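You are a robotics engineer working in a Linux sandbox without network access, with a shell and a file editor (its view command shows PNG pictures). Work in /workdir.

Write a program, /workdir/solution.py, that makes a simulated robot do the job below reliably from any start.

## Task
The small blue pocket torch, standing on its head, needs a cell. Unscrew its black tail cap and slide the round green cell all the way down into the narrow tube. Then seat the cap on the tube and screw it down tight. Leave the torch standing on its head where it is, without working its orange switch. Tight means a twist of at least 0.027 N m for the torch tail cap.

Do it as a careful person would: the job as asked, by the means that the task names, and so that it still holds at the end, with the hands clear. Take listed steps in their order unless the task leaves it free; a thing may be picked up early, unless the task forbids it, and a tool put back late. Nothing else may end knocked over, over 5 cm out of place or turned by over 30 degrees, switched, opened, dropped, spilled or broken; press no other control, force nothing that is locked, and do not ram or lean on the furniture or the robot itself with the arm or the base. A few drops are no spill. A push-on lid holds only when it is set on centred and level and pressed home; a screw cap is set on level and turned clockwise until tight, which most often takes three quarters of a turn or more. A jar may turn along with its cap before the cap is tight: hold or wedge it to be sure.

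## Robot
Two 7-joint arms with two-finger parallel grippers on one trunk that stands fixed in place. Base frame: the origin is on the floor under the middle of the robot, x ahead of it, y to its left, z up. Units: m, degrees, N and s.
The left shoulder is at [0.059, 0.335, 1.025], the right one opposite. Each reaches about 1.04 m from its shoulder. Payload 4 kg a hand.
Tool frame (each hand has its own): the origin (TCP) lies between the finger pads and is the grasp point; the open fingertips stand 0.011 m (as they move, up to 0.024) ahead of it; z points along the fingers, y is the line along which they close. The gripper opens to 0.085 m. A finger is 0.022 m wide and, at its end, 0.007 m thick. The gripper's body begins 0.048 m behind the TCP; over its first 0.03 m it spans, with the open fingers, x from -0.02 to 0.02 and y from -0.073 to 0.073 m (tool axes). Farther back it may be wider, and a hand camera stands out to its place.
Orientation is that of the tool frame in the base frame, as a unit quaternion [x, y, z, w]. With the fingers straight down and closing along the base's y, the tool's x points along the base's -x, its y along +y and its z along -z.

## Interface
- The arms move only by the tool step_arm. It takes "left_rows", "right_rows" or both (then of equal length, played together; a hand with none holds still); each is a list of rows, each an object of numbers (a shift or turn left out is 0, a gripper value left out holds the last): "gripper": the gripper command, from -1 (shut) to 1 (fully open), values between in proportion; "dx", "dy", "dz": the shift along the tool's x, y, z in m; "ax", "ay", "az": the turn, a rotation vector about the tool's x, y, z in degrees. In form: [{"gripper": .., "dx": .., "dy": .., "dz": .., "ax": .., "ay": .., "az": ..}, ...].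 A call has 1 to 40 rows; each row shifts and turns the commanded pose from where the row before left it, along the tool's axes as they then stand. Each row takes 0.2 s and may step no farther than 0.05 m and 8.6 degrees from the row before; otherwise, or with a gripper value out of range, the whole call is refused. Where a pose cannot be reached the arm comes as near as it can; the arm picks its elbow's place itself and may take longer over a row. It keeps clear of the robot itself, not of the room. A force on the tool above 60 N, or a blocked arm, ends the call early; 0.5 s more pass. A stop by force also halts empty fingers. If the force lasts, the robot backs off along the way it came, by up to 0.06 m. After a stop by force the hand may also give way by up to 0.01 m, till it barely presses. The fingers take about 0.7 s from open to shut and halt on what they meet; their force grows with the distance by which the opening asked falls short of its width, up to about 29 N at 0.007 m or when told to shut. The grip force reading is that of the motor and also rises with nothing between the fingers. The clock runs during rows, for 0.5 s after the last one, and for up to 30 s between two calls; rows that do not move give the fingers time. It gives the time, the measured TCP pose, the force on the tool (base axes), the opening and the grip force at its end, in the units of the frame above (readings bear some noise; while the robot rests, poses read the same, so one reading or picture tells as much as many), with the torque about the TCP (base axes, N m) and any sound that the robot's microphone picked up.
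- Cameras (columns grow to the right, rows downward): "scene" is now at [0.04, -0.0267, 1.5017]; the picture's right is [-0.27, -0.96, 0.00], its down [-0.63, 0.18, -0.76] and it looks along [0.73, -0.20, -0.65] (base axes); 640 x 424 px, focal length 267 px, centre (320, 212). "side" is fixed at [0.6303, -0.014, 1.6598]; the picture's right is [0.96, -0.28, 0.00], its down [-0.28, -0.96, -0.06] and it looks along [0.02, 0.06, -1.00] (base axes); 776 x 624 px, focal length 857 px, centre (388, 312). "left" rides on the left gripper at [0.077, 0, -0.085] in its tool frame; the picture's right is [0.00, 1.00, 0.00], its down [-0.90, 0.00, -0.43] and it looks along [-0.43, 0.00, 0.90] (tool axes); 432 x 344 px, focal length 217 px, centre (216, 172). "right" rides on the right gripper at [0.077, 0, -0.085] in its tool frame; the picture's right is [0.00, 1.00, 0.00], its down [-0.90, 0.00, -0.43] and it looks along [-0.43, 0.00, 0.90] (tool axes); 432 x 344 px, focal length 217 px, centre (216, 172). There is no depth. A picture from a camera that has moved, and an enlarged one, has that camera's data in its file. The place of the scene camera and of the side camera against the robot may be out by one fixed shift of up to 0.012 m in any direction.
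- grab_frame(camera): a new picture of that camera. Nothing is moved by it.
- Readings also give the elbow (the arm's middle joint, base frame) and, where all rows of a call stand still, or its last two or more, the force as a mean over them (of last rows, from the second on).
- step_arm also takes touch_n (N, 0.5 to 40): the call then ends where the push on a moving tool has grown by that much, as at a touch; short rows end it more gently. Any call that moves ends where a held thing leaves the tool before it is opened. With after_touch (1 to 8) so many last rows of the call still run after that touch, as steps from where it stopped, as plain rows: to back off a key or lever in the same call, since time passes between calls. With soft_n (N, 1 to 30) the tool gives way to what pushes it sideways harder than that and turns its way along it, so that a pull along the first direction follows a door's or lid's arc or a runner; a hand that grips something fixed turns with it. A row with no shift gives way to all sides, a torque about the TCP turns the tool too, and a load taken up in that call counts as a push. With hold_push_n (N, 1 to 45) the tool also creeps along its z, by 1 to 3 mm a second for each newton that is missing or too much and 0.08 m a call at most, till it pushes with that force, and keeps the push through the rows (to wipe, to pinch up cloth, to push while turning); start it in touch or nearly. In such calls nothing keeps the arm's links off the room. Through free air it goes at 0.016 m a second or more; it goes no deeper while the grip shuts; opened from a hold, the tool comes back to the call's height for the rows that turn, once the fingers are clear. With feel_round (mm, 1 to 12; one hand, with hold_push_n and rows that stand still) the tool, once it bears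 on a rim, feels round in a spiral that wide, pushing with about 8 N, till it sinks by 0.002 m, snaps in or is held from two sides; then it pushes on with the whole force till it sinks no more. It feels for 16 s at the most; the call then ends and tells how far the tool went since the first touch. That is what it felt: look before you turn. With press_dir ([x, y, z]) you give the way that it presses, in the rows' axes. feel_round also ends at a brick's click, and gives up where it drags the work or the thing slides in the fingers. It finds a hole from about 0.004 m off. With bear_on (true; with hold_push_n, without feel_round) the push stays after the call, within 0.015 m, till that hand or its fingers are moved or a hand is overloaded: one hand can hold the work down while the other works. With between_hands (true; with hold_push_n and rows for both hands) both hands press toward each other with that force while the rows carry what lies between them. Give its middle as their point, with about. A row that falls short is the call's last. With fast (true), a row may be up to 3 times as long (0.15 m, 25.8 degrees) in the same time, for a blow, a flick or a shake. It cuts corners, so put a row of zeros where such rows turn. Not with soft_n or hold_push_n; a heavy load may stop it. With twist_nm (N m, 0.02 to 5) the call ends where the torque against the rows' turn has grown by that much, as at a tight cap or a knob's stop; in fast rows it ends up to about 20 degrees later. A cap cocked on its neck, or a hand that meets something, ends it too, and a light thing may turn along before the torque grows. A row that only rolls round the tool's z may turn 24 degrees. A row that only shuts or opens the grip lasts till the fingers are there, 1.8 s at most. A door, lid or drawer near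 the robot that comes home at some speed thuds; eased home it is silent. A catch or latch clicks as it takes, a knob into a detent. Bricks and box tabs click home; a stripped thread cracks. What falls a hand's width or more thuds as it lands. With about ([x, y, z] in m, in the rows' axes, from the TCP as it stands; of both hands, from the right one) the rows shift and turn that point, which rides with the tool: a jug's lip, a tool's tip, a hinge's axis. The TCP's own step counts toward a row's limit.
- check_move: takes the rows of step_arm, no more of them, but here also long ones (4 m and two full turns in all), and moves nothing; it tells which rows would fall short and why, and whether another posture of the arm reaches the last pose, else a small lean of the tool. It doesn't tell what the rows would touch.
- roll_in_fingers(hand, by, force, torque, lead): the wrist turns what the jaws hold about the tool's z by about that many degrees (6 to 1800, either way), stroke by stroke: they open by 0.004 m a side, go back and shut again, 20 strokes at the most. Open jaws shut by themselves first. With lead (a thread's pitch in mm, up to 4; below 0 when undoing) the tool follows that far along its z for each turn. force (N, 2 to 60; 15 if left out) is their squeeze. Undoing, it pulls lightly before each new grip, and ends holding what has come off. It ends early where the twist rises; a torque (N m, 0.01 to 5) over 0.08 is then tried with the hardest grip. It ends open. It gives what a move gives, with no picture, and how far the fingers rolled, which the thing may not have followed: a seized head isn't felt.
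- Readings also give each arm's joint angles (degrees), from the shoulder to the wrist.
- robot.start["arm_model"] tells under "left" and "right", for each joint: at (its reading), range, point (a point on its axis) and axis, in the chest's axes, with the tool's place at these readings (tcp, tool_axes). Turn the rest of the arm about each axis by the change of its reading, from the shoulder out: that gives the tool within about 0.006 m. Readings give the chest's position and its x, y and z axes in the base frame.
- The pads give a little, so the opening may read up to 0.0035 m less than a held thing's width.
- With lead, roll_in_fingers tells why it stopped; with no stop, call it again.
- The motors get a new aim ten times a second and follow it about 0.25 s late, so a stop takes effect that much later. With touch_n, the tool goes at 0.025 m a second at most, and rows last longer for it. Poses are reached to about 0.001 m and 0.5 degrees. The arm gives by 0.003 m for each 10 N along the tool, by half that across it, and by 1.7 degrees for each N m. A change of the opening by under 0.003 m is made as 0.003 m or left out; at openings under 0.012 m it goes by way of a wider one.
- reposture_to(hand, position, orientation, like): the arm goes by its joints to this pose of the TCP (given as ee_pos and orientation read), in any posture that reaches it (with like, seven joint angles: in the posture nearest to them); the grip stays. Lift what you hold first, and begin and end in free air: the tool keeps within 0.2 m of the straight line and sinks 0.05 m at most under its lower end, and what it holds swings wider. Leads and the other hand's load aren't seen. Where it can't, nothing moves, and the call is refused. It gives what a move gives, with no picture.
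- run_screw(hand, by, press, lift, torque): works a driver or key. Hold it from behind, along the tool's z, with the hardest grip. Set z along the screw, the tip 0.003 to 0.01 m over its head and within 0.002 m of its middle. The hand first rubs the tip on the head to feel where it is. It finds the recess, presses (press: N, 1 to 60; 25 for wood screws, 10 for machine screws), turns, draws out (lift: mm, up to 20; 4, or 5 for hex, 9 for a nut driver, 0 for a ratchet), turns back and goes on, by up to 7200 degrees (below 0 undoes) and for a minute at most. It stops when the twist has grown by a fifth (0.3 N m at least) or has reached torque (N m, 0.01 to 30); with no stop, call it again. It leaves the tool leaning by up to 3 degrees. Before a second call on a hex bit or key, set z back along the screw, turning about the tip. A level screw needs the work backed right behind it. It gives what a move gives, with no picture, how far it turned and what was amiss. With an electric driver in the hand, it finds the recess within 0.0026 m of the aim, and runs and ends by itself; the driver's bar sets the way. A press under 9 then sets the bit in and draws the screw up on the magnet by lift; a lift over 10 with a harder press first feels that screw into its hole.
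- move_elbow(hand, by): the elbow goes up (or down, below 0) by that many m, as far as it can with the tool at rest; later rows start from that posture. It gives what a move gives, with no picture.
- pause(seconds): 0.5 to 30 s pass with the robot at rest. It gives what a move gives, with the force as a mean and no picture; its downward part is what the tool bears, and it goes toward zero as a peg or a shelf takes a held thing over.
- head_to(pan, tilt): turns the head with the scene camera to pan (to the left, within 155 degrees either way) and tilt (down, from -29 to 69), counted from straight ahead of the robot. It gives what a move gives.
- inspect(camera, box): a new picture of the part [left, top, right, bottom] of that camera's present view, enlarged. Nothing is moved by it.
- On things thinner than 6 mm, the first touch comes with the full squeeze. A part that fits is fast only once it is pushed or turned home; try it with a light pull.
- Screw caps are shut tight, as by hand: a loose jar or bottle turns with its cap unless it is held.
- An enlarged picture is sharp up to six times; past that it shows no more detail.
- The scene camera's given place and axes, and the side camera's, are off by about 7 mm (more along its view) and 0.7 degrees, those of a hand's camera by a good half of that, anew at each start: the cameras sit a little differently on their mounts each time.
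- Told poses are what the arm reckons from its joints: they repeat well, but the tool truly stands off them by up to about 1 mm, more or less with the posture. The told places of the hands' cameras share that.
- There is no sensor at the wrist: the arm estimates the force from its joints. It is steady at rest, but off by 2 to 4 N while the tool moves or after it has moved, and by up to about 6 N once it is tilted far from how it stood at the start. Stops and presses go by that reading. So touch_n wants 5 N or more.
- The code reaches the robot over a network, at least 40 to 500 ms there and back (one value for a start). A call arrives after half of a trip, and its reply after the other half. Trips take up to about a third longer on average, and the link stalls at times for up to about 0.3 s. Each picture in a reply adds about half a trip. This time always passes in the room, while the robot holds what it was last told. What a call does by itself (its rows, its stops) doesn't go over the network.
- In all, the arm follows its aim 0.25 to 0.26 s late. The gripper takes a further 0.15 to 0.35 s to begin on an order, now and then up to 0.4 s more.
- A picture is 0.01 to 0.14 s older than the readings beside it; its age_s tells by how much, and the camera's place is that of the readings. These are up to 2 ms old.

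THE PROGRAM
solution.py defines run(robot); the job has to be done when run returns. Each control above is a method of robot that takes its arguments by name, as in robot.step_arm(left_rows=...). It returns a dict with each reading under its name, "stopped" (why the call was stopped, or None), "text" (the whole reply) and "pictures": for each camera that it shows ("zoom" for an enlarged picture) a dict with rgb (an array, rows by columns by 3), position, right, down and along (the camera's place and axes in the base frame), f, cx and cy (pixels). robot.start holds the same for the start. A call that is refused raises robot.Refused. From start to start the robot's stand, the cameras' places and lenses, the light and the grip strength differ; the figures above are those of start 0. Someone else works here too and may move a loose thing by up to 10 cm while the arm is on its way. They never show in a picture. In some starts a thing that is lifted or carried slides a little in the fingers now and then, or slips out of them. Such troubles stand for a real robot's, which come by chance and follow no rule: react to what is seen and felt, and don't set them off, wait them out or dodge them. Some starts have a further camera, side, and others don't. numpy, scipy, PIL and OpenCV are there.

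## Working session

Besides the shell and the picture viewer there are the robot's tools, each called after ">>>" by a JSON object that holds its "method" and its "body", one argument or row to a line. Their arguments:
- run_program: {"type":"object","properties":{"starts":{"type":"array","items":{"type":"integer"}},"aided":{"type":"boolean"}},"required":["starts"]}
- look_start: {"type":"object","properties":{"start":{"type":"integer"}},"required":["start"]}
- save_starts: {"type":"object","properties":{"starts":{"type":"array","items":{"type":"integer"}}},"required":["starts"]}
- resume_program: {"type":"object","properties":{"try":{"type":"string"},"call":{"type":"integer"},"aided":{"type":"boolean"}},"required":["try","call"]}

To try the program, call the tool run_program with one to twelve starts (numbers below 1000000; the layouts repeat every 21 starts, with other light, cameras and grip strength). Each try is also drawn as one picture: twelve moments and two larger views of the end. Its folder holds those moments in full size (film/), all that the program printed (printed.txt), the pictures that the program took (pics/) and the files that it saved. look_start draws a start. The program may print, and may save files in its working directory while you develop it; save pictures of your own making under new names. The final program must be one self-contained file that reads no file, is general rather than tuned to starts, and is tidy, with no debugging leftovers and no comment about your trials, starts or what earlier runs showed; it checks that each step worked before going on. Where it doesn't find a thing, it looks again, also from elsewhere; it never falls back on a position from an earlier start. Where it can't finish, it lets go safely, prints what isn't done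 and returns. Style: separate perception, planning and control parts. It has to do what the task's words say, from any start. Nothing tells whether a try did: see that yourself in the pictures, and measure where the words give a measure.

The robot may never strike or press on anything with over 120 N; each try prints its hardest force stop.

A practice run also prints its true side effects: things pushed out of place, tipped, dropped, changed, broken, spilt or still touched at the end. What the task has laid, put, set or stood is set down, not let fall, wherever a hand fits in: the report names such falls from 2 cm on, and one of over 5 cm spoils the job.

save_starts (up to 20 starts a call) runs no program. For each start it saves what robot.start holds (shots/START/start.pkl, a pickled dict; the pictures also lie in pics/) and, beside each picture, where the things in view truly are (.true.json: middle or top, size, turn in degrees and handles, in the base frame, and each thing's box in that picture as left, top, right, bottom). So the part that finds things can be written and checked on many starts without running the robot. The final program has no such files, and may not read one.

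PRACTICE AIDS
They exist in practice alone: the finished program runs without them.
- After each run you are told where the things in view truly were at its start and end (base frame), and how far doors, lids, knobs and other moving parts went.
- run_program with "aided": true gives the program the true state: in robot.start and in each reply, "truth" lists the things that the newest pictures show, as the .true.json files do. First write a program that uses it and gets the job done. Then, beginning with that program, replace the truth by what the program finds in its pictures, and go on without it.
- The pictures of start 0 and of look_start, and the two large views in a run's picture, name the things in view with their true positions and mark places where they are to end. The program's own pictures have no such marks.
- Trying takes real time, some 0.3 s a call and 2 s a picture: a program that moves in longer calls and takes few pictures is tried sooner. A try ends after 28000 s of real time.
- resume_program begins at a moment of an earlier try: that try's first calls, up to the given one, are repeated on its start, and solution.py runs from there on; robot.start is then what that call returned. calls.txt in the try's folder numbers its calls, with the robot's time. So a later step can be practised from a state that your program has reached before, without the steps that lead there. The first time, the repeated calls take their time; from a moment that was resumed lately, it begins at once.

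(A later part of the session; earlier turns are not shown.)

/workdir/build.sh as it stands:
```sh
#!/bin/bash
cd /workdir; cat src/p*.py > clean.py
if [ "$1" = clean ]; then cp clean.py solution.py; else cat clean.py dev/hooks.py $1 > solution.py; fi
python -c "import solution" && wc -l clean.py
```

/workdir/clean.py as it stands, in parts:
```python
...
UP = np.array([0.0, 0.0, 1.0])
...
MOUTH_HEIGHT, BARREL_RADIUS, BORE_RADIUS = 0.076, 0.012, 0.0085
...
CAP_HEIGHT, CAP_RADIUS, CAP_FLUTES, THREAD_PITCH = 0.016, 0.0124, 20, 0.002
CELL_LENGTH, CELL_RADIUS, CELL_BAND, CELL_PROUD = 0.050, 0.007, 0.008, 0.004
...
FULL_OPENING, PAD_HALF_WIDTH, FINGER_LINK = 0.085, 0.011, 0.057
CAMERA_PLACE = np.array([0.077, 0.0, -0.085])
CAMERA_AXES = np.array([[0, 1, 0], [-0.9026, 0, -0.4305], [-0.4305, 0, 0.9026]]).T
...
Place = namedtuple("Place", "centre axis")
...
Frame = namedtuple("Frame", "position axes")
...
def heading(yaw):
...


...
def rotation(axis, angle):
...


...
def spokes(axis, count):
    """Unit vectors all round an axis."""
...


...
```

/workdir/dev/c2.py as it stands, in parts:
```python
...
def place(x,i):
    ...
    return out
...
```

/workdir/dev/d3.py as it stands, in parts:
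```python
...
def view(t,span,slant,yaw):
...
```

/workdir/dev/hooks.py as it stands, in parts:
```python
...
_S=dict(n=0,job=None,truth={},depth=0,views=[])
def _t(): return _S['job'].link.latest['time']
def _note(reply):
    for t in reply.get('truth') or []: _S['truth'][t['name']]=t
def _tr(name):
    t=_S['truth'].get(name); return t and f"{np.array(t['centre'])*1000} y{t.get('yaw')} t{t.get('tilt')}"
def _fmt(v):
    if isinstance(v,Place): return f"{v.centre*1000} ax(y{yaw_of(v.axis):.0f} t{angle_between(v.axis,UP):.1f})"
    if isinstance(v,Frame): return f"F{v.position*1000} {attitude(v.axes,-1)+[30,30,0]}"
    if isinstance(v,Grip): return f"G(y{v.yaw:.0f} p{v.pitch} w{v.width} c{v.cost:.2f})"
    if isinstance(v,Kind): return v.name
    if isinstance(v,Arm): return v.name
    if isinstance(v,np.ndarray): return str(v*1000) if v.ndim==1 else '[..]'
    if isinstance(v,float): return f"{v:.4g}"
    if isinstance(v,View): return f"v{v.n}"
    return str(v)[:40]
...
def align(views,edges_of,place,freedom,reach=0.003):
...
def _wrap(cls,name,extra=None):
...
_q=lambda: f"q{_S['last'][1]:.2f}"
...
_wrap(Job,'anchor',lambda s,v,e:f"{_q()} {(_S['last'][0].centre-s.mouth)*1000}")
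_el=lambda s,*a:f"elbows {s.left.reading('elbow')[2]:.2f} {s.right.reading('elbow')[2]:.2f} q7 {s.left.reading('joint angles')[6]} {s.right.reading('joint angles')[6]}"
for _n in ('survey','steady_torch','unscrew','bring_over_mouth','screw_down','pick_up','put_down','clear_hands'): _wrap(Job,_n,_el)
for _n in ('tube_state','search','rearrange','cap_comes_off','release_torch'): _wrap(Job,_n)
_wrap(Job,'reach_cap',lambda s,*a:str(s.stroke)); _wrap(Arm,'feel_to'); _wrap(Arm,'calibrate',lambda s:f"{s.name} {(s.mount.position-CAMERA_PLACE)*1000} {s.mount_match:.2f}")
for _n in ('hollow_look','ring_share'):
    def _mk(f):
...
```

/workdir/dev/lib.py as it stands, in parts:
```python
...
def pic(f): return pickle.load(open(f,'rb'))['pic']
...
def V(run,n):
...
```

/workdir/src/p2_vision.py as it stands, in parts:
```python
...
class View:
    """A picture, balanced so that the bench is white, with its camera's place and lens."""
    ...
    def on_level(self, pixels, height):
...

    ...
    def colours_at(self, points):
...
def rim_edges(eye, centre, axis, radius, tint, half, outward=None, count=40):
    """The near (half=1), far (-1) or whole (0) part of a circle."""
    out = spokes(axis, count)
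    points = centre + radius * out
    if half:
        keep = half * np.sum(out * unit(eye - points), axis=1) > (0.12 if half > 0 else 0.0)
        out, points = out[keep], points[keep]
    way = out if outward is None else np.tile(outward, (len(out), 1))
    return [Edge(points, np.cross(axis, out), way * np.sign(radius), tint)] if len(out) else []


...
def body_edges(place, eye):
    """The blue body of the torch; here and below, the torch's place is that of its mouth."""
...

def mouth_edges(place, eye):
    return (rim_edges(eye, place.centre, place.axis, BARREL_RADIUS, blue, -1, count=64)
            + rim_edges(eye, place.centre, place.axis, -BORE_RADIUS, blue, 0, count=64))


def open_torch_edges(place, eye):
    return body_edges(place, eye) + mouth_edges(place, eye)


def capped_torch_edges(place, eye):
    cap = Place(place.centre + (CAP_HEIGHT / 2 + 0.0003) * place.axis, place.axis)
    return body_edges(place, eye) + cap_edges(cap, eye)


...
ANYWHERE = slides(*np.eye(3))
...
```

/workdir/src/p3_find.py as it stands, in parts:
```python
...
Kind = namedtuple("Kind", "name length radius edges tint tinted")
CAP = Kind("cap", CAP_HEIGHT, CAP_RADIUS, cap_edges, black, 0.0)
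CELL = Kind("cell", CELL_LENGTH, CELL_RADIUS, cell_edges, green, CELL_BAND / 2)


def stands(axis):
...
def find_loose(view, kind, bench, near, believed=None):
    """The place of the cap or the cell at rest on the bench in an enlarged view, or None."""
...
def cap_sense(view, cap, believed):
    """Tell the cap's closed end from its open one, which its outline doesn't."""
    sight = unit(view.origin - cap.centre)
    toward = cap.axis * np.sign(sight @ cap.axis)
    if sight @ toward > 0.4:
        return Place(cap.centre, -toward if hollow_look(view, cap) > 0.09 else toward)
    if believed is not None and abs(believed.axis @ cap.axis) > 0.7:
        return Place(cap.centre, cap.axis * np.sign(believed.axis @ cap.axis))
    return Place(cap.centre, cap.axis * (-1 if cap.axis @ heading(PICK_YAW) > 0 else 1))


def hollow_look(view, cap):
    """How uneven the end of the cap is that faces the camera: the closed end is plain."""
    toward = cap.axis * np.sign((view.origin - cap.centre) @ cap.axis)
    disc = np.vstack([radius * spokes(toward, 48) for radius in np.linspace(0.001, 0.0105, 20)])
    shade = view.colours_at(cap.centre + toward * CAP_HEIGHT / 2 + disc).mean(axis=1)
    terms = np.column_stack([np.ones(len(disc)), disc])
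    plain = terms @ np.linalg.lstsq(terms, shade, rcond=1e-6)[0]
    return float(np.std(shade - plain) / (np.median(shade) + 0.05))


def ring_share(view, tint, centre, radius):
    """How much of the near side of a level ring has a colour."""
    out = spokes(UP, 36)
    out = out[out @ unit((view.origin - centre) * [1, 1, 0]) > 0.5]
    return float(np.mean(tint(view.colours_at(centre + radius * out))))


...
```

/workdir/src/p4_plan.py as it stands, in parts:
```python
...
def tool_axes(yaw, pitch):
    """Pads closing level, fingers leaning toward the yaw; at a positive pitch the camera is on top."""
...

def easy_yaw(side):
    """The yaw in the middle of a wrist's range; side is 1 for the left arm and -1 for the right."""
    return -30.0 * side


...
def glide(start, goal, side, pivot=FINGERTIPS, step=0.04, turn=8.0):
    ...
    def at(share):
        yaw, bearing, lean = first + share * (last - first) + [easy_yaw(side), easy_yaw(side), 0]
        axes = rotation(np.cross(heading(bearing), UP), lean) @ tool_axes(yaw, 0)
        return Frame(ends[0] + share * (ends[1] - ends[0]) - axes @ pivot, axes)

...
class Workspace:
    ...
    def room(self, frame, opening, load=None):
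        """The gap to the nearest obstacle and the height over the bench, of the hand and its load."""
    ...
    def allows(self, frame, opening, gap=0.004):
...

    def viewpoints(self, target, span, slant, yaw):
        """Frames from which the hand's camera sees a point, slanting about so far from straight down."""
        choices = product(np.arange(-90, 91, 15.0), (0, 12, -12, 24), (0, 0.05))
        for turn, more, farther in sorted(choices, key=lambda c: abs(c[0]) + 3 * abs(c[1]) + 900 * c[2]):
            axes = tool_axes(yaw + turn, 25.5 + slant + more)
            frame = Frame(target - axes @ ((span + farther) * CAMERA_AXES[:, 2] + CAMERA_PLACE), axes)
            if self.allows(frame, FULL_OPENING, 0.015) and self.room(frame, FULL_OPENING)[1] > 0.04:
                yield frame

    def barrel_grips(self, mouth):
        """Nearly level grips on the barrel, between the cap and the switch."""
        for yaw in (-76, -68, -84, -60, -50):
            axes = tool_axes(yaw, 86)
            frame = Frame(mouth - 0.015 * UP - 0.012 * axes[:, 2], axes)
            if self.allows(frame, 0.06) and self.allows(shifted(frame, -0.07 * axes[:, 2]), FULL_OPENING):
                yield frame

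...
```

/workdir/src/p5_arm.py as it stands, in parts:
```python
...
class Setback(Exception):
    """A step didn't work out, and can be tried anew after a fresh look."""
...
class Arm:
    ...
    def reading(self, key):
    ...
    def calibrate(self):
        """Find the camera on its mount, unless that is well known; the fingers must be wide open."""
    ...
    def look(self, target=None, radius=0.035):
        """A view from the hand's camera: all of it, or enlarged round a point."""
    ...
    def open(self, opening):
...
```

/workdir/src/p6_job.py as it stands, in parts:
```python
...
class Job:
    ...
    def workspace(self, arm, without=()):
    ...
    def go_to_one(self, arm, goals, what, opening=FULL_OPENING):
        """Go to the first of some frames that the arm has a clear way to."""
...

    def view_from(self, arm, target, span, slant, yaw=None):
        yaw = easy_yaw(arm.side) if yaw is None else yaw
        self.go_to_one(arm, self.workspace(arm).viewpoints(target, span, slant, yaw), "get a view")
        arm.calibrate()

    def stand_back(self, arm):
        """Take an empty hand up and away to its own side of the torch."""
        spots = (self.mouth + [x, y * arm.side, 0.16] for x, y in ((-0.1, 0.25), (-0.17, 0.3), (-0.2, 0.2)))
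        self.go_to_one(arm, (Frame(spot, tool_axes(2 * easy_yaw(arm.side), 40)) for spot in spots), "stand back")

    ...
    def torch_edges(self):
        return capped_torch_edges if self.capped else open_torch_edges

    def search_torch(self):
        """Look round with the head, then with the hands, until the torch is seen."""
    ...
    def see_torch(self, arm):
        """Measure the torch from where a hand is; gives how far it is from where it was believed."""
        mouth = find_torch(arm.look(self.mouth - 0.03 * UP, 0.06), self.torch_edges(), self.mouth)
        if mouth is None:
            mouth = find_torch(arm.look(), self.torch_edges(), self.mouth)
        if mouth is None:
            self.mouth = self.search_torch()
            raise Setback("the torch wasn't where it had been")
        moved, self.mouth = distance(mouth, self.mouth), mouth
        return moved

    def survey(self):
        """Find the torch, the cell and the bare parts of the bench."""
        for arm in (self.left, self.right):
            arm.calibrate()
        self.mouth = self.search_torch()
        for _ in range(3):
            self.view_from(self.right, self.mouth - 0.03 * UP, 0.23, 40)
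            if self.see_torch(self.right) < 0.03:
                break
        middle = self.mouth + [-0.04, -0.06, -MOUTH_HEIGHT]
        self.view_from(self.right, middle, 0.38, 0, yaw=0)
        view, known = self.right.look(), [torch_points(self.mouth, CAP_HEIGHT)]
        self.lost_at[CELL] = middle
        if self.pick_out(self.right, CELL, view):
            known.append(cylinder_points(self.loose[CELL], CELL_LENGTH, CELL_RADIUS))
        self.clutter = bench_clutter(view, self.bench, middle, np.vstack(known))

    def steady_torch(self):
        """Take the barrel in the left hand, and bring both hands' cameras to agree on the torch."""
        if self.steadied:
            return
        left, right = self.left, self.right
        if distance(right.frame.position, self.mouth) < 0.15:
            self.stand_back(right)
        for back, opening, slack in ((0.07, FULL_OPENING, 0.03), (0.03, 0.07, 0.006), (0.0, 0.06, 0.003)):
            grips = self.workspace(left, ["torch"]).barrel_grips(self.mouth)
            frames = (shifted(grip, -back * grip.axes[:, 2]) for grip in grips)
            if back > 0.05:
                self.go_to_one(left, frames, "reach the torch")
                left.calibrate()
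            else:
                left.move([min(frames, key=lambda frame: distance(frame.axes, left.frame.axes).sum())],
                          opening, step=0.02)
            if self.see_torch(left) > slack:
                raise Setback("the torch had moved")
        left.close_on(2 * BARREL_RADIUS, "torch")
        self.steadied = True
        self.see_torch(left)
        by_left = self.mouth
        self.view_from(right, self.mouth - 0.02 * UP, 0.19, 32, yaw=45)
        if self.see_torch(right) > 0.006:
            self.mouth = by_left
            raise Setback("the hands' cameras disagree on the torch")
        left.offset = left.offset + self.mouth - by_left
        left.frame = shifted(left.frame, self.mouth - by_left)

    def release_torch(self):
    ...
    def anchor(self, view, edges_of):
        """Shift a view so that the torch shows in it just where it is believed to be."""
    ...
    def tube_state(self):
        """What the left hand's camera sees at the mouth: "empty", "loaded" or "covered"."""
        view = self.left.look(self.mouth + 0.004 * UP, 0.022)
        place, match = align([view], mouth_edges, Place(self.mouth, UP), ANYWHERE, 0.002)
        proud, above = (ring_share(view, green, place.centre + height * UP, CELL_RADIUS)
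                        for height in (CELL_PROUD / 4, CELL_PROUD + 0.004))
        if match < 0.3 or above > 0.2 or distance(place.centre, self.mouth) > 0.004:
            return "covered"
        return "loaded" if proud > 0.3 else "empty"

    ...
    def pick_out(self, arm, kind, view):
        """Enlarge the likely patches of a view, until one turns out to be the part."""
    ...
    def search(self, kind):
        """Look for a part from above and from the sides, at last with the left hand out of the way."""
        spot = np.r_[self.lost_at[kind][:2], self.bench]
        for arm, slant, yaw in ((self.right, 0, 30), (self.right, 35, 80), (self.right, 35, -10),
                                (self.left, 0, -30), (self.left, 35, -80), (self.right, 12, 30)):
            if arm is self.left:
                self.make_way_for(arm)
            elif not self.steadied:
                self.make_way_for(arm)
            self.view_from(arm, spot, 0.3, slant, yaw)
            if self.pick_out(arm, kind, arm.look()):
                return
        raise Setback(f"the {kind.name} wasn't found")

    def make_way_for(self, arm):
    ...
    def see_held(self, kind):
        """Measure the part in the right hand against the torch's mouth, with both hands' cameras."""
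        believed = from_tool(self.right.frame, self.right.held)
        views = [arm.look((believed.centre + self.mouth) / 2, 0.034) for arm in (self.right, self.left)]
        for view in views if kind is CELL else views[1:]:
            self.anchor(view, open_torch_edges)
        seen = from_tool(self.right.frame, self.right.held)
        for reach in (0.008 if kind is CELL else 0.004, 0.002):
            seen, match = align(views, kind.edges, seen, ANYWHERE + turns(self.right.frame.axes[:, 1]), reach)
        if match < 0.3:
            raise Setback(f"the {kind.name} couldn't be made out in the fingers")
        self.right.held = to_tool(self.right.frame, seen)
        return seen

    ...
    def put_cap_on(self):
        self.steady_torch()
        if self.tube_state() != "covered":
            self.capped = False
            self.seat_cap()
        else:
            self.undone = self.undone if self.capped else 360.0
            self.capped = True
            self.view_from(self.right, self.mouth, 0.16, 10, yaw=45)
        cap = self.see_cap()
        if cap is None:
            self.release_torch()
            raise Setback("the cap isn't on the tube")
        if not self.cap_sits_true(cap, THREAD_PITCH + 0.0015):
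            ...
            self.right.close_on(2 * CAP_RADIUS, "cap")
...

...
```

View /workdir/viz/m.png

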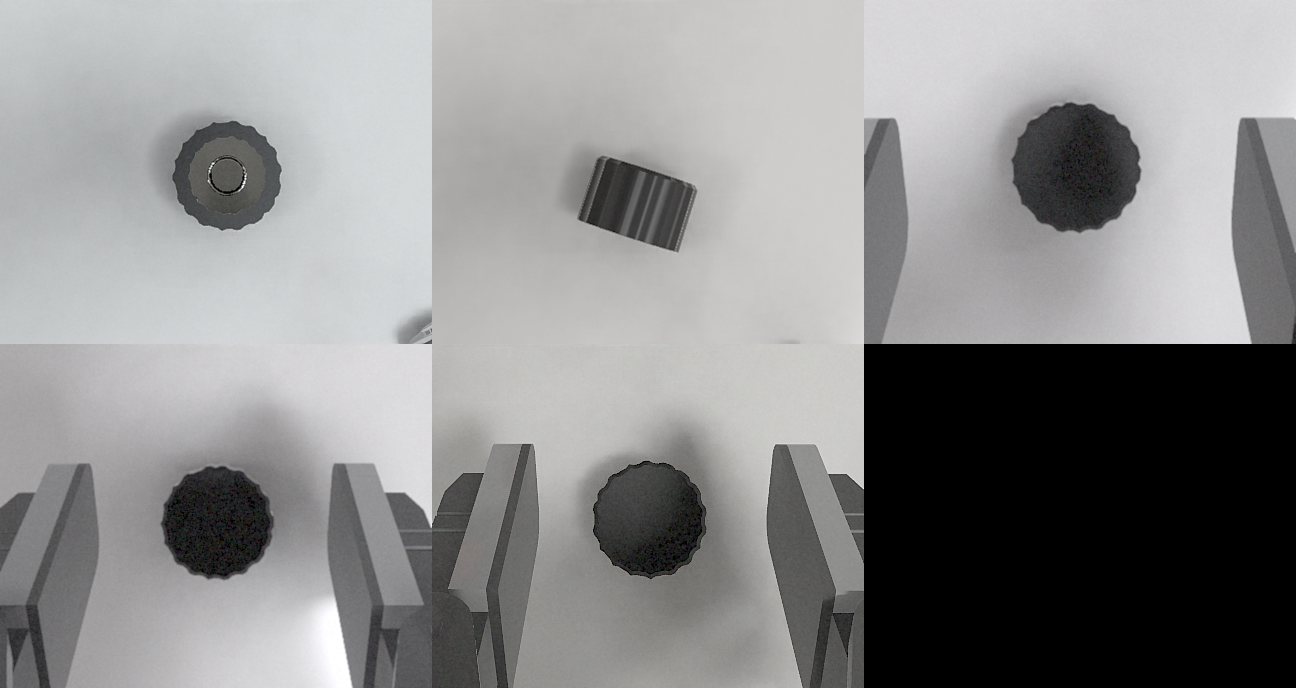

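```bash
cd /workdir; python - <<'E'
def sub(f,*pairs):
    s=open(f).read()
    for a,b in pairs:
        if isinstance(a,tuple):
            i=s.index(a[0]); j=s.index(a[1],i); s=s[:i]+b+s[j:]
        else:
            assert s.count(a)==1,(a,s.count(a)); s=s.replace(a,b)
    open(f,'w').write(s)
import inspect
open('dev/ed.py','w').write('''def sub(f,*pairs):
    f='/workdir/'+f; s=open(f).read()
    for a,b in pairs:
        if isinstance(a,tuple):
            i=s.index(a[0]); j=s.index(a[1],i) if a[1] else len(s); s=s[:i]+b+s[j:]
        else:
            assert s.count(a)==1,(a,s.count(a)); s=s.replace(a,b)
    open(f,'w').write(s)
''')
sub('src/p2_vision.py',
 ("way * np.sign(radius), tint)","way, tint)"),
 ('''    """The near (half=1), far (-1) or whole (0) part of a circle."""''','''    """The near (half=1), far (-1) or whole (0) part of a circle; a hole has a negative radius."""'''),
 (("def mouth_edges","def capped_torch_edges"),'''def mouth_edges(place, eye):
    return (rim_edges(eye, place.centre, place.axis, BARREL_RADIUS, blue, -1, count=64)
            + rim_edges(eye, place.centre, place.axis, -BORE_RADIUS, blue, 0, count=40))


def open_torch_edges(place, eye):
    return body_edges(place, eye) + rim_edges(eye, place.centre, place.axis, BARREL_RADIUS, blue, -1)


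'''))
sub('src/p3_find.py',
 ("    if sight @ toward > 0.4:\n        return Place(cap.centre, -toward if hollow_look(view, cap) > 0.09 else toward)","    if sight @ toward > 0.6:\n        return Place(cap.centre, -toward if hollow_look(view, cap) > HOLLOW else toward)"),
 (("def hollow_look","def ring_share"),'''def hollow_look(view, cap):
    """How much fine detail shows in the end of the cap that faces the camera: the open end has a spring."""
    toward = cap.axis * np.sign((view.origin - cap.centre) @ cap.axis)
    across, steps = spokes(toward, 4), np.linspace(-0.0065, 0.0065, 53)
    grid = steps[:, None, None] * across[0] + steps[:, None] * across[1]
    shade = view.colours_at(cap.centre + toward * CAP_HEIGHT / 2 + grid).mean(axis=-1)
    return float(np.std(shade - cv2.GaussianBlur(shade, (0, 0), 3)))


'''),
 ("CELL = Kind(\"cell\", CELL_LENGTH, CELL_RADIUS, cell_edges, green, CELL_BAND / 2)\n","CELL = Kind(\"cell\", CELL_LENGTH, CELL_RADIUS, cell_edges, green, CELL_BAND / 2)\nHOLLOW = 0.012\n"))
sub('src/p4_plan.py',
 ("def easy_yaw(side):",'''def leaning_axes(yaw, bearing, lean):
    """A tool that points down at a yaw, then leans its fingers toward a bearing."""
    return rotation(np.cross(heading(bearing), UP), lean) @ tool_axes(yaw, 0)


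def easy_yaw(side):'''),
 ("axes = rotation(np.cross(heading(bearing), UP), lean) @ tool_axes(yaw, 0)","axes = leaning_axes(yaw, bearing, lean)"),
 (("    def viewpoints","    def barrel_grips"),'''    def viewpoints(self, target, span, roll):
        """Frames from which the camera sees a point: from above, or slantwise with the wrist rolled."""
        choices = product(range(-60, 61, 15), (0, 8, -8, 16, 24), (0, 0.05))
        for turn, more, farther in sorted(choices, key=lambda c: abs(c[0]) + 3 * abs(c[1]) + 900 * c[2]):
            bearing = 1.5 * easy_yaw(self.side) + turn
            axes = leaning_axes(bearing - self.side * roll, bearing, 28 + more)
            frame = Frame(target - axes @ ((span + farther) * CAMERA_AXES[:, 2] + CAMERA_PLACE), axes)
            if self.allows(frame, FULL_OPENING, 0.015) and self.room(frame, FULL_OPENING)[1] > 0.04:
                yield frame

'''))
sub('src/p6_job.py',
 (("    def view_from","    def stand_back"),'''    def view_from(self, arm, target, span, roll):
        self.go_to_one(arm, self.workspace(arm).viewpoints(target, span, roll), "get a view")
        arm.calibrate()

'''),
 ("return capped_torch_edges if self.capped else open_torch_edges","return capped_torch_edges if self.capped and self.undone < 90 else open_torch_edges"),
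 ("""        if mouth is None:
            self.mouth = self.search_torch()
""","""        if mouth is None:
            if self.steadied:
                self.release_torch()
            else:
                self.mouth = self.search_torch()
"""),
 ("self.view_from(self.right, self.mouth - 0.03 * UP, 0.23, 40)","self.view_from(self.right, self.mouth - 0.03 * UP, 0.25, 90)"),
 ("self.view_from(self.right, middle, 0.38, 0, yaw=0)","self.view_from(self.right, middle, 0.36, 0)"),
 ("self.view_from(right, self.mouth - 0.02 * UP, 0.19, 32, yaw=45)","self.view_from(right, self.mouth - 0.02 * UP, 0.2, 90)"),
 ("self.view_from(self.right, self.mouth, 0.16, 10, yaw=45)","self.view_from(self.right, self.mouth, 0.17, 0)"),
 (("        for arm, slant, yaw in","        raise Setback(f\"the {kind.name} wasn't found"),'''        for arm, roll in product((self.right, self.left), (0, 70, -70)):
            if arm is self.left or not self.steadied:
                self.make_way_for(arm)
            self.view_from(arm, spot, 0.3, roll)
            if self.pick_out(arm, kind, arm.look(spot, 0.11)) or self.pick_out(arm, kind, arm.look()):
                return
'''),
 ("if match < 0.3 or above > 0.2","if match < 0.25 or above > 0.2"),
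 ("self.anchor(view, open_torch_edges)","self.anchor(view, mouth_edges)"),
)
sub('dev/hooks.py',
 (("_el=lambda","\nfor _n in ('survey'"),'''_J=lambda a:np.round(a.reading('joint angles')[2:]).astype(int).tolist()
_el=lambda s,*a:f"el {s.left.reading('elbow')[2]:.2f} {s.right.reading('elbow')[2]:.2f} R{_J(s.right)}"+('' if s.steadied else f" L{_J(s.left)}")'''),
 ("for _n in ('survey','steady_torch',","for _n in ('survey','view_from',"),
 ("for _n in ('tube_state','search',","_wrap(Job,'tube_state',lambda s:_q())\nfor _n in ('search',"),
 ("for _n in ('hollow_look','ring_share'):","for _n in ('hollow_look',):"),
 ("    if isinstance(v,View):","    if callable(v): return ''\n    if isinstance(v,View):"),
 ("_wrap(Arm,'feel_to'); _wrap(Arm,'calibrate',lambda s:f\"{s.name} {(s.mount.position-CAMERA_PLACE)*1000} {s.mount_match:.2f}\")","_wrap(Arm,'feel_to')"),
 ("def _note(reply):\n    for t in reply.get('truth') or []: _S['truth'][t['name']]=t","def _note(reply):\n    for t in reply.get('truth') or []:\n        if not (t['name']=='rechargeable cell' and t['centre'][1]>0.45): _S['truth'][t['name']]=t"),
)
E
./build.sh; cd dev; cat > d2.py <<'E'
from lib import *
for f in ('015_start0/a_zoom','011_start3/b_rightzoom'):
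    v=View(pic(f'../runs/{f}.pkl')); near=v.on_level(v.middle,0.768); p=find_loose(v,CAP,0.76,near); print(p,hollow_look(v,p))
for r,n in (('020_start3',13),('020_start4',15)):
    v=V(r,n); near=v.on_level(v.middle,0.768); p=find_loose(v,CAP,0.7595,near); print(p,hollow_look(v,p))
for n in (14,17,18,19,20,21):
    v=V('020_start3',n); p,q=align([v],mouth_edges,Place(v.d['mouth'],UP),ANYWHERE,0.002); print(n,q,(p.centre-v.d['mouth'])*1000)
for n in (12,):
    v=V('020_start3',n); p,q=align([v],mouth_edges,Place(v.d['mouth'],UP),ANYWHERE,0.002); print(n,q,(p.centre-v.d['mouth'])*1000)
for n in (23,24,31,32,33):
    v=V('020_start3',n); p,q=align([v],open_torch_edges,Place(v.d['mouth'],UP),ANYWHERE,0.006); print(n,q,(p.centre)*1000)
E
python d2.py
```

```text
1449 clean.py
Place(centre=array([0.69, 0.03, 0.77]), axis=array([-0., -0., -1.])) 0.05723079293966293
Place(centre=array([0.67, 0.03, 0.77]), axis=array([0., 0., 1.])) 0.00538576440885663
Place(centre=array([0.71, 0.03, 0.77]), axis=array([0., 0., 1.])) 0.005000801756978035
Place(centre=array([0.66, 0.03, 0.77]), axis=array([0., 0., 1.])) 0.0054659354500472546
14 0.5412192940711975 [-1.01  0.38  0.74]
17 0.44594594836235046 [-2.48 -0.31  1.04]
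18 0.6004709601402283 [-0.96  0.01  0.48]
19 0.4359072744846344 [-2.09 -0.29  0.88]
20 0.5550417304039001 [-0.89 -0.18  0.51]
21 0.5826622247695923 [-0.97  0.02  0.68]
12 0.13333334028720856 [-1.66  7.43  3.52]
23 0.7555710077285767 [731.12 100.93 835.52]
24 0.7980769276618958 [731.4   99.87 834.74]
31 0.7864077687263489 [731.42 101.07 835.16]
32 0.7387657761573792 [731.2  101.38 835.45]
33 0.6276175379753113 [731.07 101.4  835.47]
```

```bash
cd /workdir; sed -i 's/^HOLLOW = 0.012/HOLLOW = 0.016/' src/p3_find.py; ./build.sh
```

```text
1449 clean.py
```

>>> {"method": "run_program", "body": {
  "starts": [3,4],
  "aided": true
}}

```text
start 3: the program ran to its end; ended at 349 s after 240 calls; force stops 0; side effects: none; picture: runs/021_start3/film.png
truly, at the start (base frame, m): pocket torch middle [0.73, 0.1, 0.798], turned -90.0 degrees; rechargeable cell middle [0.71, -0.05, 0.767], turned 90.0 degrees; pocket torch tube top [0.73, 0.1, 0.79], turned -90.0 degrees; torch tail cap middle [0.73, 0.1, 0.844], turned -90.0 degrees; pocket torch switch middle [0.715, 0.1, 0.802], slid to -0.0 (shut 0.0, open 0.006)
truly, at the end (base frame, m): pocket torch middle [0.73, 0.099, 0.798], turned -89.0 degrees; rechargeable cell middle [0.73, 0.099, 0.815], turned 156.0 degrees; pocket torch tube top [0.73, 0.099, 0.79], turned -89.0 degrees; torch tail cap middle [0.712, 0.033, 0.768], turned 134.0 degrees; pocket torch switch middle [0.715, 0.099, 0.802], slid to -0.0 (shut 0.0, open 0.006); stylus middle [0.87, -0.301, 0.764], turned 75.0 degrees; torch reflector middle [0.961, -0.157, 0.777], turned -58.0 degrees; cell tester sliding contact middle [0.94, 0.495, 0.79], slid to 0.0 (shut 0.0, open 0.012); treble knob middle [0.899, 0.152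, 0.771], turned to 50.0 degrees (shut -135.0, open 135.0); cell tester middle [0.96, 0.455, 0.776], turned -90.0 degrees; bass knob middle [0.904, 0.133, 0.771], turned to -0.0 degrees (shut -135.0, open 135.0); black lamp wire middle [0.989, -0.137, 0.782]; red clip jaw middle [0.98, -0.079, 0.767], turned to -0.0 degrees (shut 0.0, open 14.0); sponge middle [0.72, 0.7, 0.776]; yellow lamp wire middle [0.995, -0.147, 0.779]; red clip middle [0.979, -0.079, 0.764], turned 164.0 degrees
truly, parts that move: pocket torch switch slides from 0 (shut) to 6 (open) mm: -0 at the start, -0 to -0 on the way, -0 at the end; bass knob turns from -135 (shut) to 135 (open) degrees: -0 at the start, -0 to -0 on the way, -0 at the end; treble knob turns from -135 (shut) to 135 (open) degrees: 50 at the start, 50 to 50 on the way, 50 at the end; volume knob turns from 0 (shut) to 270 (open) degrees: 70 at the start, 70 to 70 on the way, 70 at the end; red clip jaw turns from 0 (shut) to 14 (open) degrees: -0 at the start, -0 to -0 on the way, -0 at the end; small black clip jaw turns from 0 (shut) to 14 (open) degrees: -0 at the start, -0 to -0 on the way, -0 at the end; cell tester sliding contact slides from 0 (shut) to 12 (open) mm: 0 at the start, 0 to 0 on the way, 0 at the end
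10 setbacks; Not done: screw the cap on.

start 4: the program ran to its end; ended at 306 s after 262 calls; force stops 0; side effects: none; picture: runs/021_start4/film.png
truly, at the start (base frame, m): pocket torch middle [0.68, 0.1, 0.798], turned -90.0 degrees; rechargeable cell middle [0.66, -0.05, 0.767], turned 90.0 degrees; pocket torch tube top [0.68, 0.1, 0.79], turned -90.0 degrees; torch tail cap middle [0.68, 0.1, 0.844], turned -90.0 degrees; pocket torch switch middle [0.665, 0.1, 0.802], slid to -0.0 (shut 0.0, open 0.006); stylus middle [0.82, -0.301, 0.764], turned 75.0 degrees
truly, at the end (base frame, m): pocket torch middle [0.68, 0.1, 0.798], turned -89.0 degrees; rechargeable cell middle [0.68, 0.099, 0.815], turned 161.0 degrees; pocket torch tube top [0.68, 0.1, 0.79], turned -89.0 degrees; torch tail cap middle [0.663, 0.033, 0.768], turned 133.0 degrees; pocket torch switch middle [0.665, 0.1, 0.802], slid to -0.0 (shut 0.0, open 0.006); stylus middle [0.82, -0.301, 0.764], turned 75.0 degrees; torch reflector middle [0.911, -0.157, 0.777], turned -58.0 degrees; cell tester sliding contact middle [0.89, 0.495, 0.79], slid to 0.0 (shut 0.0, open 0.012); treble knob middle [0.849, 0.152, 0.771], turned to 50.0 degrees (shut -135.0, open 135.0); cell tester middle [0.91, 0.455, 0.776], turned -90.0 degrees; bass knob middle [0.854, 0.133, 0.771], turned to -0.0 degrees (shut -135.0, open 135.0); black lamp wire middle [0.939, -0.137, 0.782]; sponge middle [0.67, 0.7, 0.776]; red clip jaw middle [0.93, -0.079, 0.767], turned to -0.0 degrees (shut 0.0, open 14.0); yellow lamp wire middle [0.945, -0.147, 0.779]; red lamp wire middle [0.948, -0.15, 0.781]
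truly, parts that move: pocket torch switch slides from 0 (shut) to 6 (open) mm: -0 at the start, -0 to -0 on the way, -0 at the end; bass knob turns from -135 (shut) to 135 (open) degrees: -0 at the start, -0 to -0 on the way, -0 at the end; treble knob turns from -135 (shut) to 135 (open) degrees: 50 at the start, 50 to 50 on the way, 50 at the end; volume knob turns from 0 (shut) to 270 (open) degrees: 70 at the start, 70 to 70 on the way, 70 at the end; red clip jaw turns from 0 (shut) to 14 (open) degrees: -0 at the start, -0 to -0 on the way, -0 at the end; small black clip jaw turns from 0 (shut) to 14 (open) degrees: -0 at the start, -0 to -0 on the way, -0 at the end; cell tester sliding contact slides from 0 (shut) to 12 (open) mm: 0 at the start, 0 to 0 on the way, 0 at the end
11 setbacks; Not done: screw the cap on.
```

```bash
cd /workdir; cut -c1-190 runs/021_start3/log.txt | sed -n '1,58p'; echo; grep -n -B3 -m2 Setback runs/021_start4/log.txt | cut -c1-190; grep Setback runs/021_start*/log.txt | sort | uniq -c
```

```text
   2.3  search_torch() -> [750.6 109.9 817.1]  v3 cpu0.2
   6.0  view_from(right [750.6 109.9 787.1] 0.25 90) -> None el 1.39 1.29 R[-24, 63, 18, 42, 93] L[-61, 84, 26, 81, 143] v3 cpu0.0
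   6.0  see_torch(right) -> 0.02832 [730.8 101.1 835.2] q0.85 T [730. 100. 798.] y-90.0 t0 v4 cpu0.3
  10.5  view_from(right [690.8  41.1 759.2] 0.36 0) -> None el 1.39 1.36 R[-7, 70, -6, 48, 22] L[-61, 84, 26, 81, 143] v4 cpu0.0
  10.5  study(right cell [708.5 -55.1 766.2]) -> True [711.8 -51.1 766.2] ax(y-90 t90.0) T [710. -50. 767.] y90.0 t0 v6 cpu0.2
  10.5 survey() -> None el 1.39 1.36 R[-7, 70, -6, 48, 22] L[-61, 84, 26, 81, 143] v6 cpu1.0
  20.0 see_torch(left) -> 0.001798 [729.6  99.8 835.7] q0.89 T [730. 100. 798.] y-90.0 t0 v7 cpu0.3
  22.4 see_torch(left) -> 0.0003643 [729.2 100.  835.6] q0.96 T [730. 100. 798.] y-90.0 t0 v8 cpu0.2
  24.4 see_torch(left) -> 0.0004412 [729.4 100.4 835.5] q0.88 T [730. 100. 798.] y-90.0 t0 v9 cpu0.2
  26.6 see_torch(left) -> 0.0001828 [729.2 100.3 835.4] q0.78 T [730. 100. 798.] y-90.0 t0 v10 cpu0.2
  31.1 view_from(right [729.2 100.3 815.4] 0.2 90) -> None el 1.10 1.29 R[-25, 64, 19, 40, 93] v10 cpu0.0
  31.1 see_torch(right) -> 0.001544 [730.6 101.  835.2] q0.59 T [730. 100. 798.] y-90.0 t0 v11 cpu0.2
  31.1 tube_state() -> covered q0.13 v12 cpu0.0
  39.1   feel_to(F[725.4 101.  863.2] [ 0.  0. 30.]) -> 0  v12 cpu0.0
  39.1  reach_cap(True [0. 0. 0.]) -> None Stroke(pitch=30, low=0, high=75) v12 cpu0.1
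  71.7  cap_comes_off() -> False  v12 cpu0.0
  82.2  cap_comes_off() -> True  v12 cpu0.0
  83.8  feel_to(F[729.3  95.9 881.2] [75. 75. 30.] 8) -> 0  v12 cpu0.0
  83.8 unscrew() -> None el 1.10 1.20 R[-22, 37, -3, 60, 52] v12 cpu0.2
  87.8  feel_to(F[711.1  28.3 786.2] [75. 75. 30.] 5) -> 0  v12 cpu0.0
         hollow_look v13 0.005
  90.6  study(right cap [712.5  33.4 766.2]) -> True [713.5  32.5 767.2] ax(y0 t0.0) T [713.  32. 768.] y-75.0 t0 v13 cpu0.2
  90.6 put_down(right F[711.1  28.3 787.2] [75. 75. 30.]) -> None el 1.10 1.22 R[-25, 56, -4, 46, 60] v13 cpu0.3
  90.6 tube_state() -> empty q0.54 v14 cpu0.0
  90.6 tube_state() -> empty q0.53 v15 cpu0.0
  95.2  study(right cell [711.8 -51.1 766.2]) -> True [710.5 -49.5 766.2] ax(y-90 t90.0) T [710. -50. 767.] y90.0 t0 v16 cpu0.2
  99.6  feel_to(F[710.5 -79.7 783. ] [90. 90. 55.]) -> 0  v16 cpu0.0
 101.2 pick_up(right cell G(y90 p55 w0.014 c10.79)) -> None el 1.10 1.09 R[-47, 53, -10, 57, 101] v16 cpu0.2
 108.1   anchor(v17 ) -> None q0.35 [ 0.1 -0.7 -0.1] v18 cpu0.0
 108.1   anchor(v18 ) -> None q0.59 [ 0.1 -0.3  0.6] v18 cpu0.0
 108.1  see_held(cell) -> [729.9  99.9 871.7] ax(y-123 t0.4) q0.51 off [-0.8 -1.1 36.4] T [729.  99. 872.] y7.0 t91 v18 cpu0.1
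 110.3   anchor(v19 ) -> None q0.42 [ 0.3 -0.6  0.2] v20 cpu0.0
 110.3   anchor(v20 ) -> None q0.56 [ 0.  -0.3  0.6] v20 cpu0.0
 110.3  see_held(cell) -> [730.6 100.9 865.5] ax(y23 t0.4) q0.44 off [ 0.  -0.1 30.2] T [730. 100. 864.] y-85.0 t90 v20 cpu0.2
 110.3 bring_over_mouth(cell [..] 0.004) -> None el 1.10 1.28 R[1, 63, 22, 34, 142] v20 cpu0.4
 114.0 feel_to(F[715.1  96.4 862.8] [195.1  15.   34.4]) -> 0  v20 cpu0.0
 116.8 tube_state() -> loaded q0.61 v21 cpu0.0
 116.8 tube_state() -> loaded q0.61 v22 cpu0.0
         hollow_look v23 0.005
 123.7  study(right cap [713.5  32.5 767.2]) -> True [713.5  31.8 767.2] ax(y0 t0.0) T [713.  32. 768.] y-75.0 t0 v23 cpu0.2
 127.1  feel_to(F[708.9  29.2 787.2] [30. 30. 30.]) -> 0  v23 cpu0.0
 128.7 pick_up(right cap G(y30 p30 w0.0248 c0.15)) -> None el 1.10 1.25 R[19, 76, -40, 23, 31] v23 cpu0.3
 132.2   anchor(v25 ) -> None q0.57 [ 0.  -0.4  0.6] v25 cpu0.0
 132.2  see_held(cap) -> EXC  v25 cpu0.1
 132.2 bring_over_mouth(cap [..] 0.007) -> EXC  v25 cpu0.2
Setback: the cap couldn't be made out in the fingers.
 138.8  feel_to(F[707.4  32.  786.2] [15.  15.  30.1] 5) -> 0  v25 cpu0.0
         hollow_look v26 0.006
 141.7  study(right cap [712.5  33.4 766.2]) -> True [712.6  34.1 767.2] ax(y0 t0.0) T [712.  34. 768.] y-89.0 t0 v26 cpu0.3
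 141.7 put_down(right F[707.4  32.  787.2] [15.  15.  30.1]) -> None el 1.10 1.25 R[36, 74, -40, 30, 9] v26 cpu0.5
 141.7 tube_state() -> loaded q0.62 v27 cpu0.0
         hollow_look v28 0.006
 145.3  study(right cap [712.6  34.1 767.2]) -> True [712.8  34.  767.2] ax(y0 t0.0) T [712.  34. 768.] y-89.0 t0 v28 cpu0.2
 148.9  feel_to(F[708.3  31.4 787.2] [30. 30. 30.]) -> 0  v28 cpu0.0
 150.8 pick_up(right cap G(y30 p30 w0.0248 c0.15)) -> None el 1.10 1.25 R[21, 76, -42, 24, 33] v28 cpu0.3
 154.3   anchor(v30 ) -> None q0.58 [ 0.1 -0.3  0.6] v30 cpu0.0
 154.3  see_held(cap) -> EXC  v30 cpu0.1
 154.3 bring_over_mouth(cap [..] 0.007) -> EXC  v30 cpu0.2

26-  81.6  study(right cell [661.4 -53.2 766.3]) -> True [661.8 -51.  766.3] ax(y-90 t90.0) T [665. -51. 767.] y90.0 t21 v17 cpu0.2
27-  84.3  feel_to(F[661.7 -81.3 783.1] [89.8 89.8 55. ]) -> 0  v17 cpu0.0
28-  87.0 pick_up(right cell G(y90 p55 w0.014 c10.78)) -> EXC  v17 cpu0.3
29:Setback: the right hand didn't get hold of the cell.
--
54- 127.1   anchor(v32 ) -> None q0.60 [ 0.  -0.1  0.2] v32 cpu0.0
55- 127.1  see_held(cap) -> EXC  v32 cpu0.1
56- 127.1 bring_over_mouth(cap [..] 0.007) -> EXC  v32 cpu0.3
57:Setback: the cap couldn't be made out in the fingers.
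     10 runs/021_start3/log.txt:Setback: the cap couldn't be made out in the fingers.
     10 runs/021_start4/log.txt:Setback: the cap couldn't be made out in the fingers.
      1 runs/021_start4/log.txt:Setback: the right hand didn't get hold of the cell.
```

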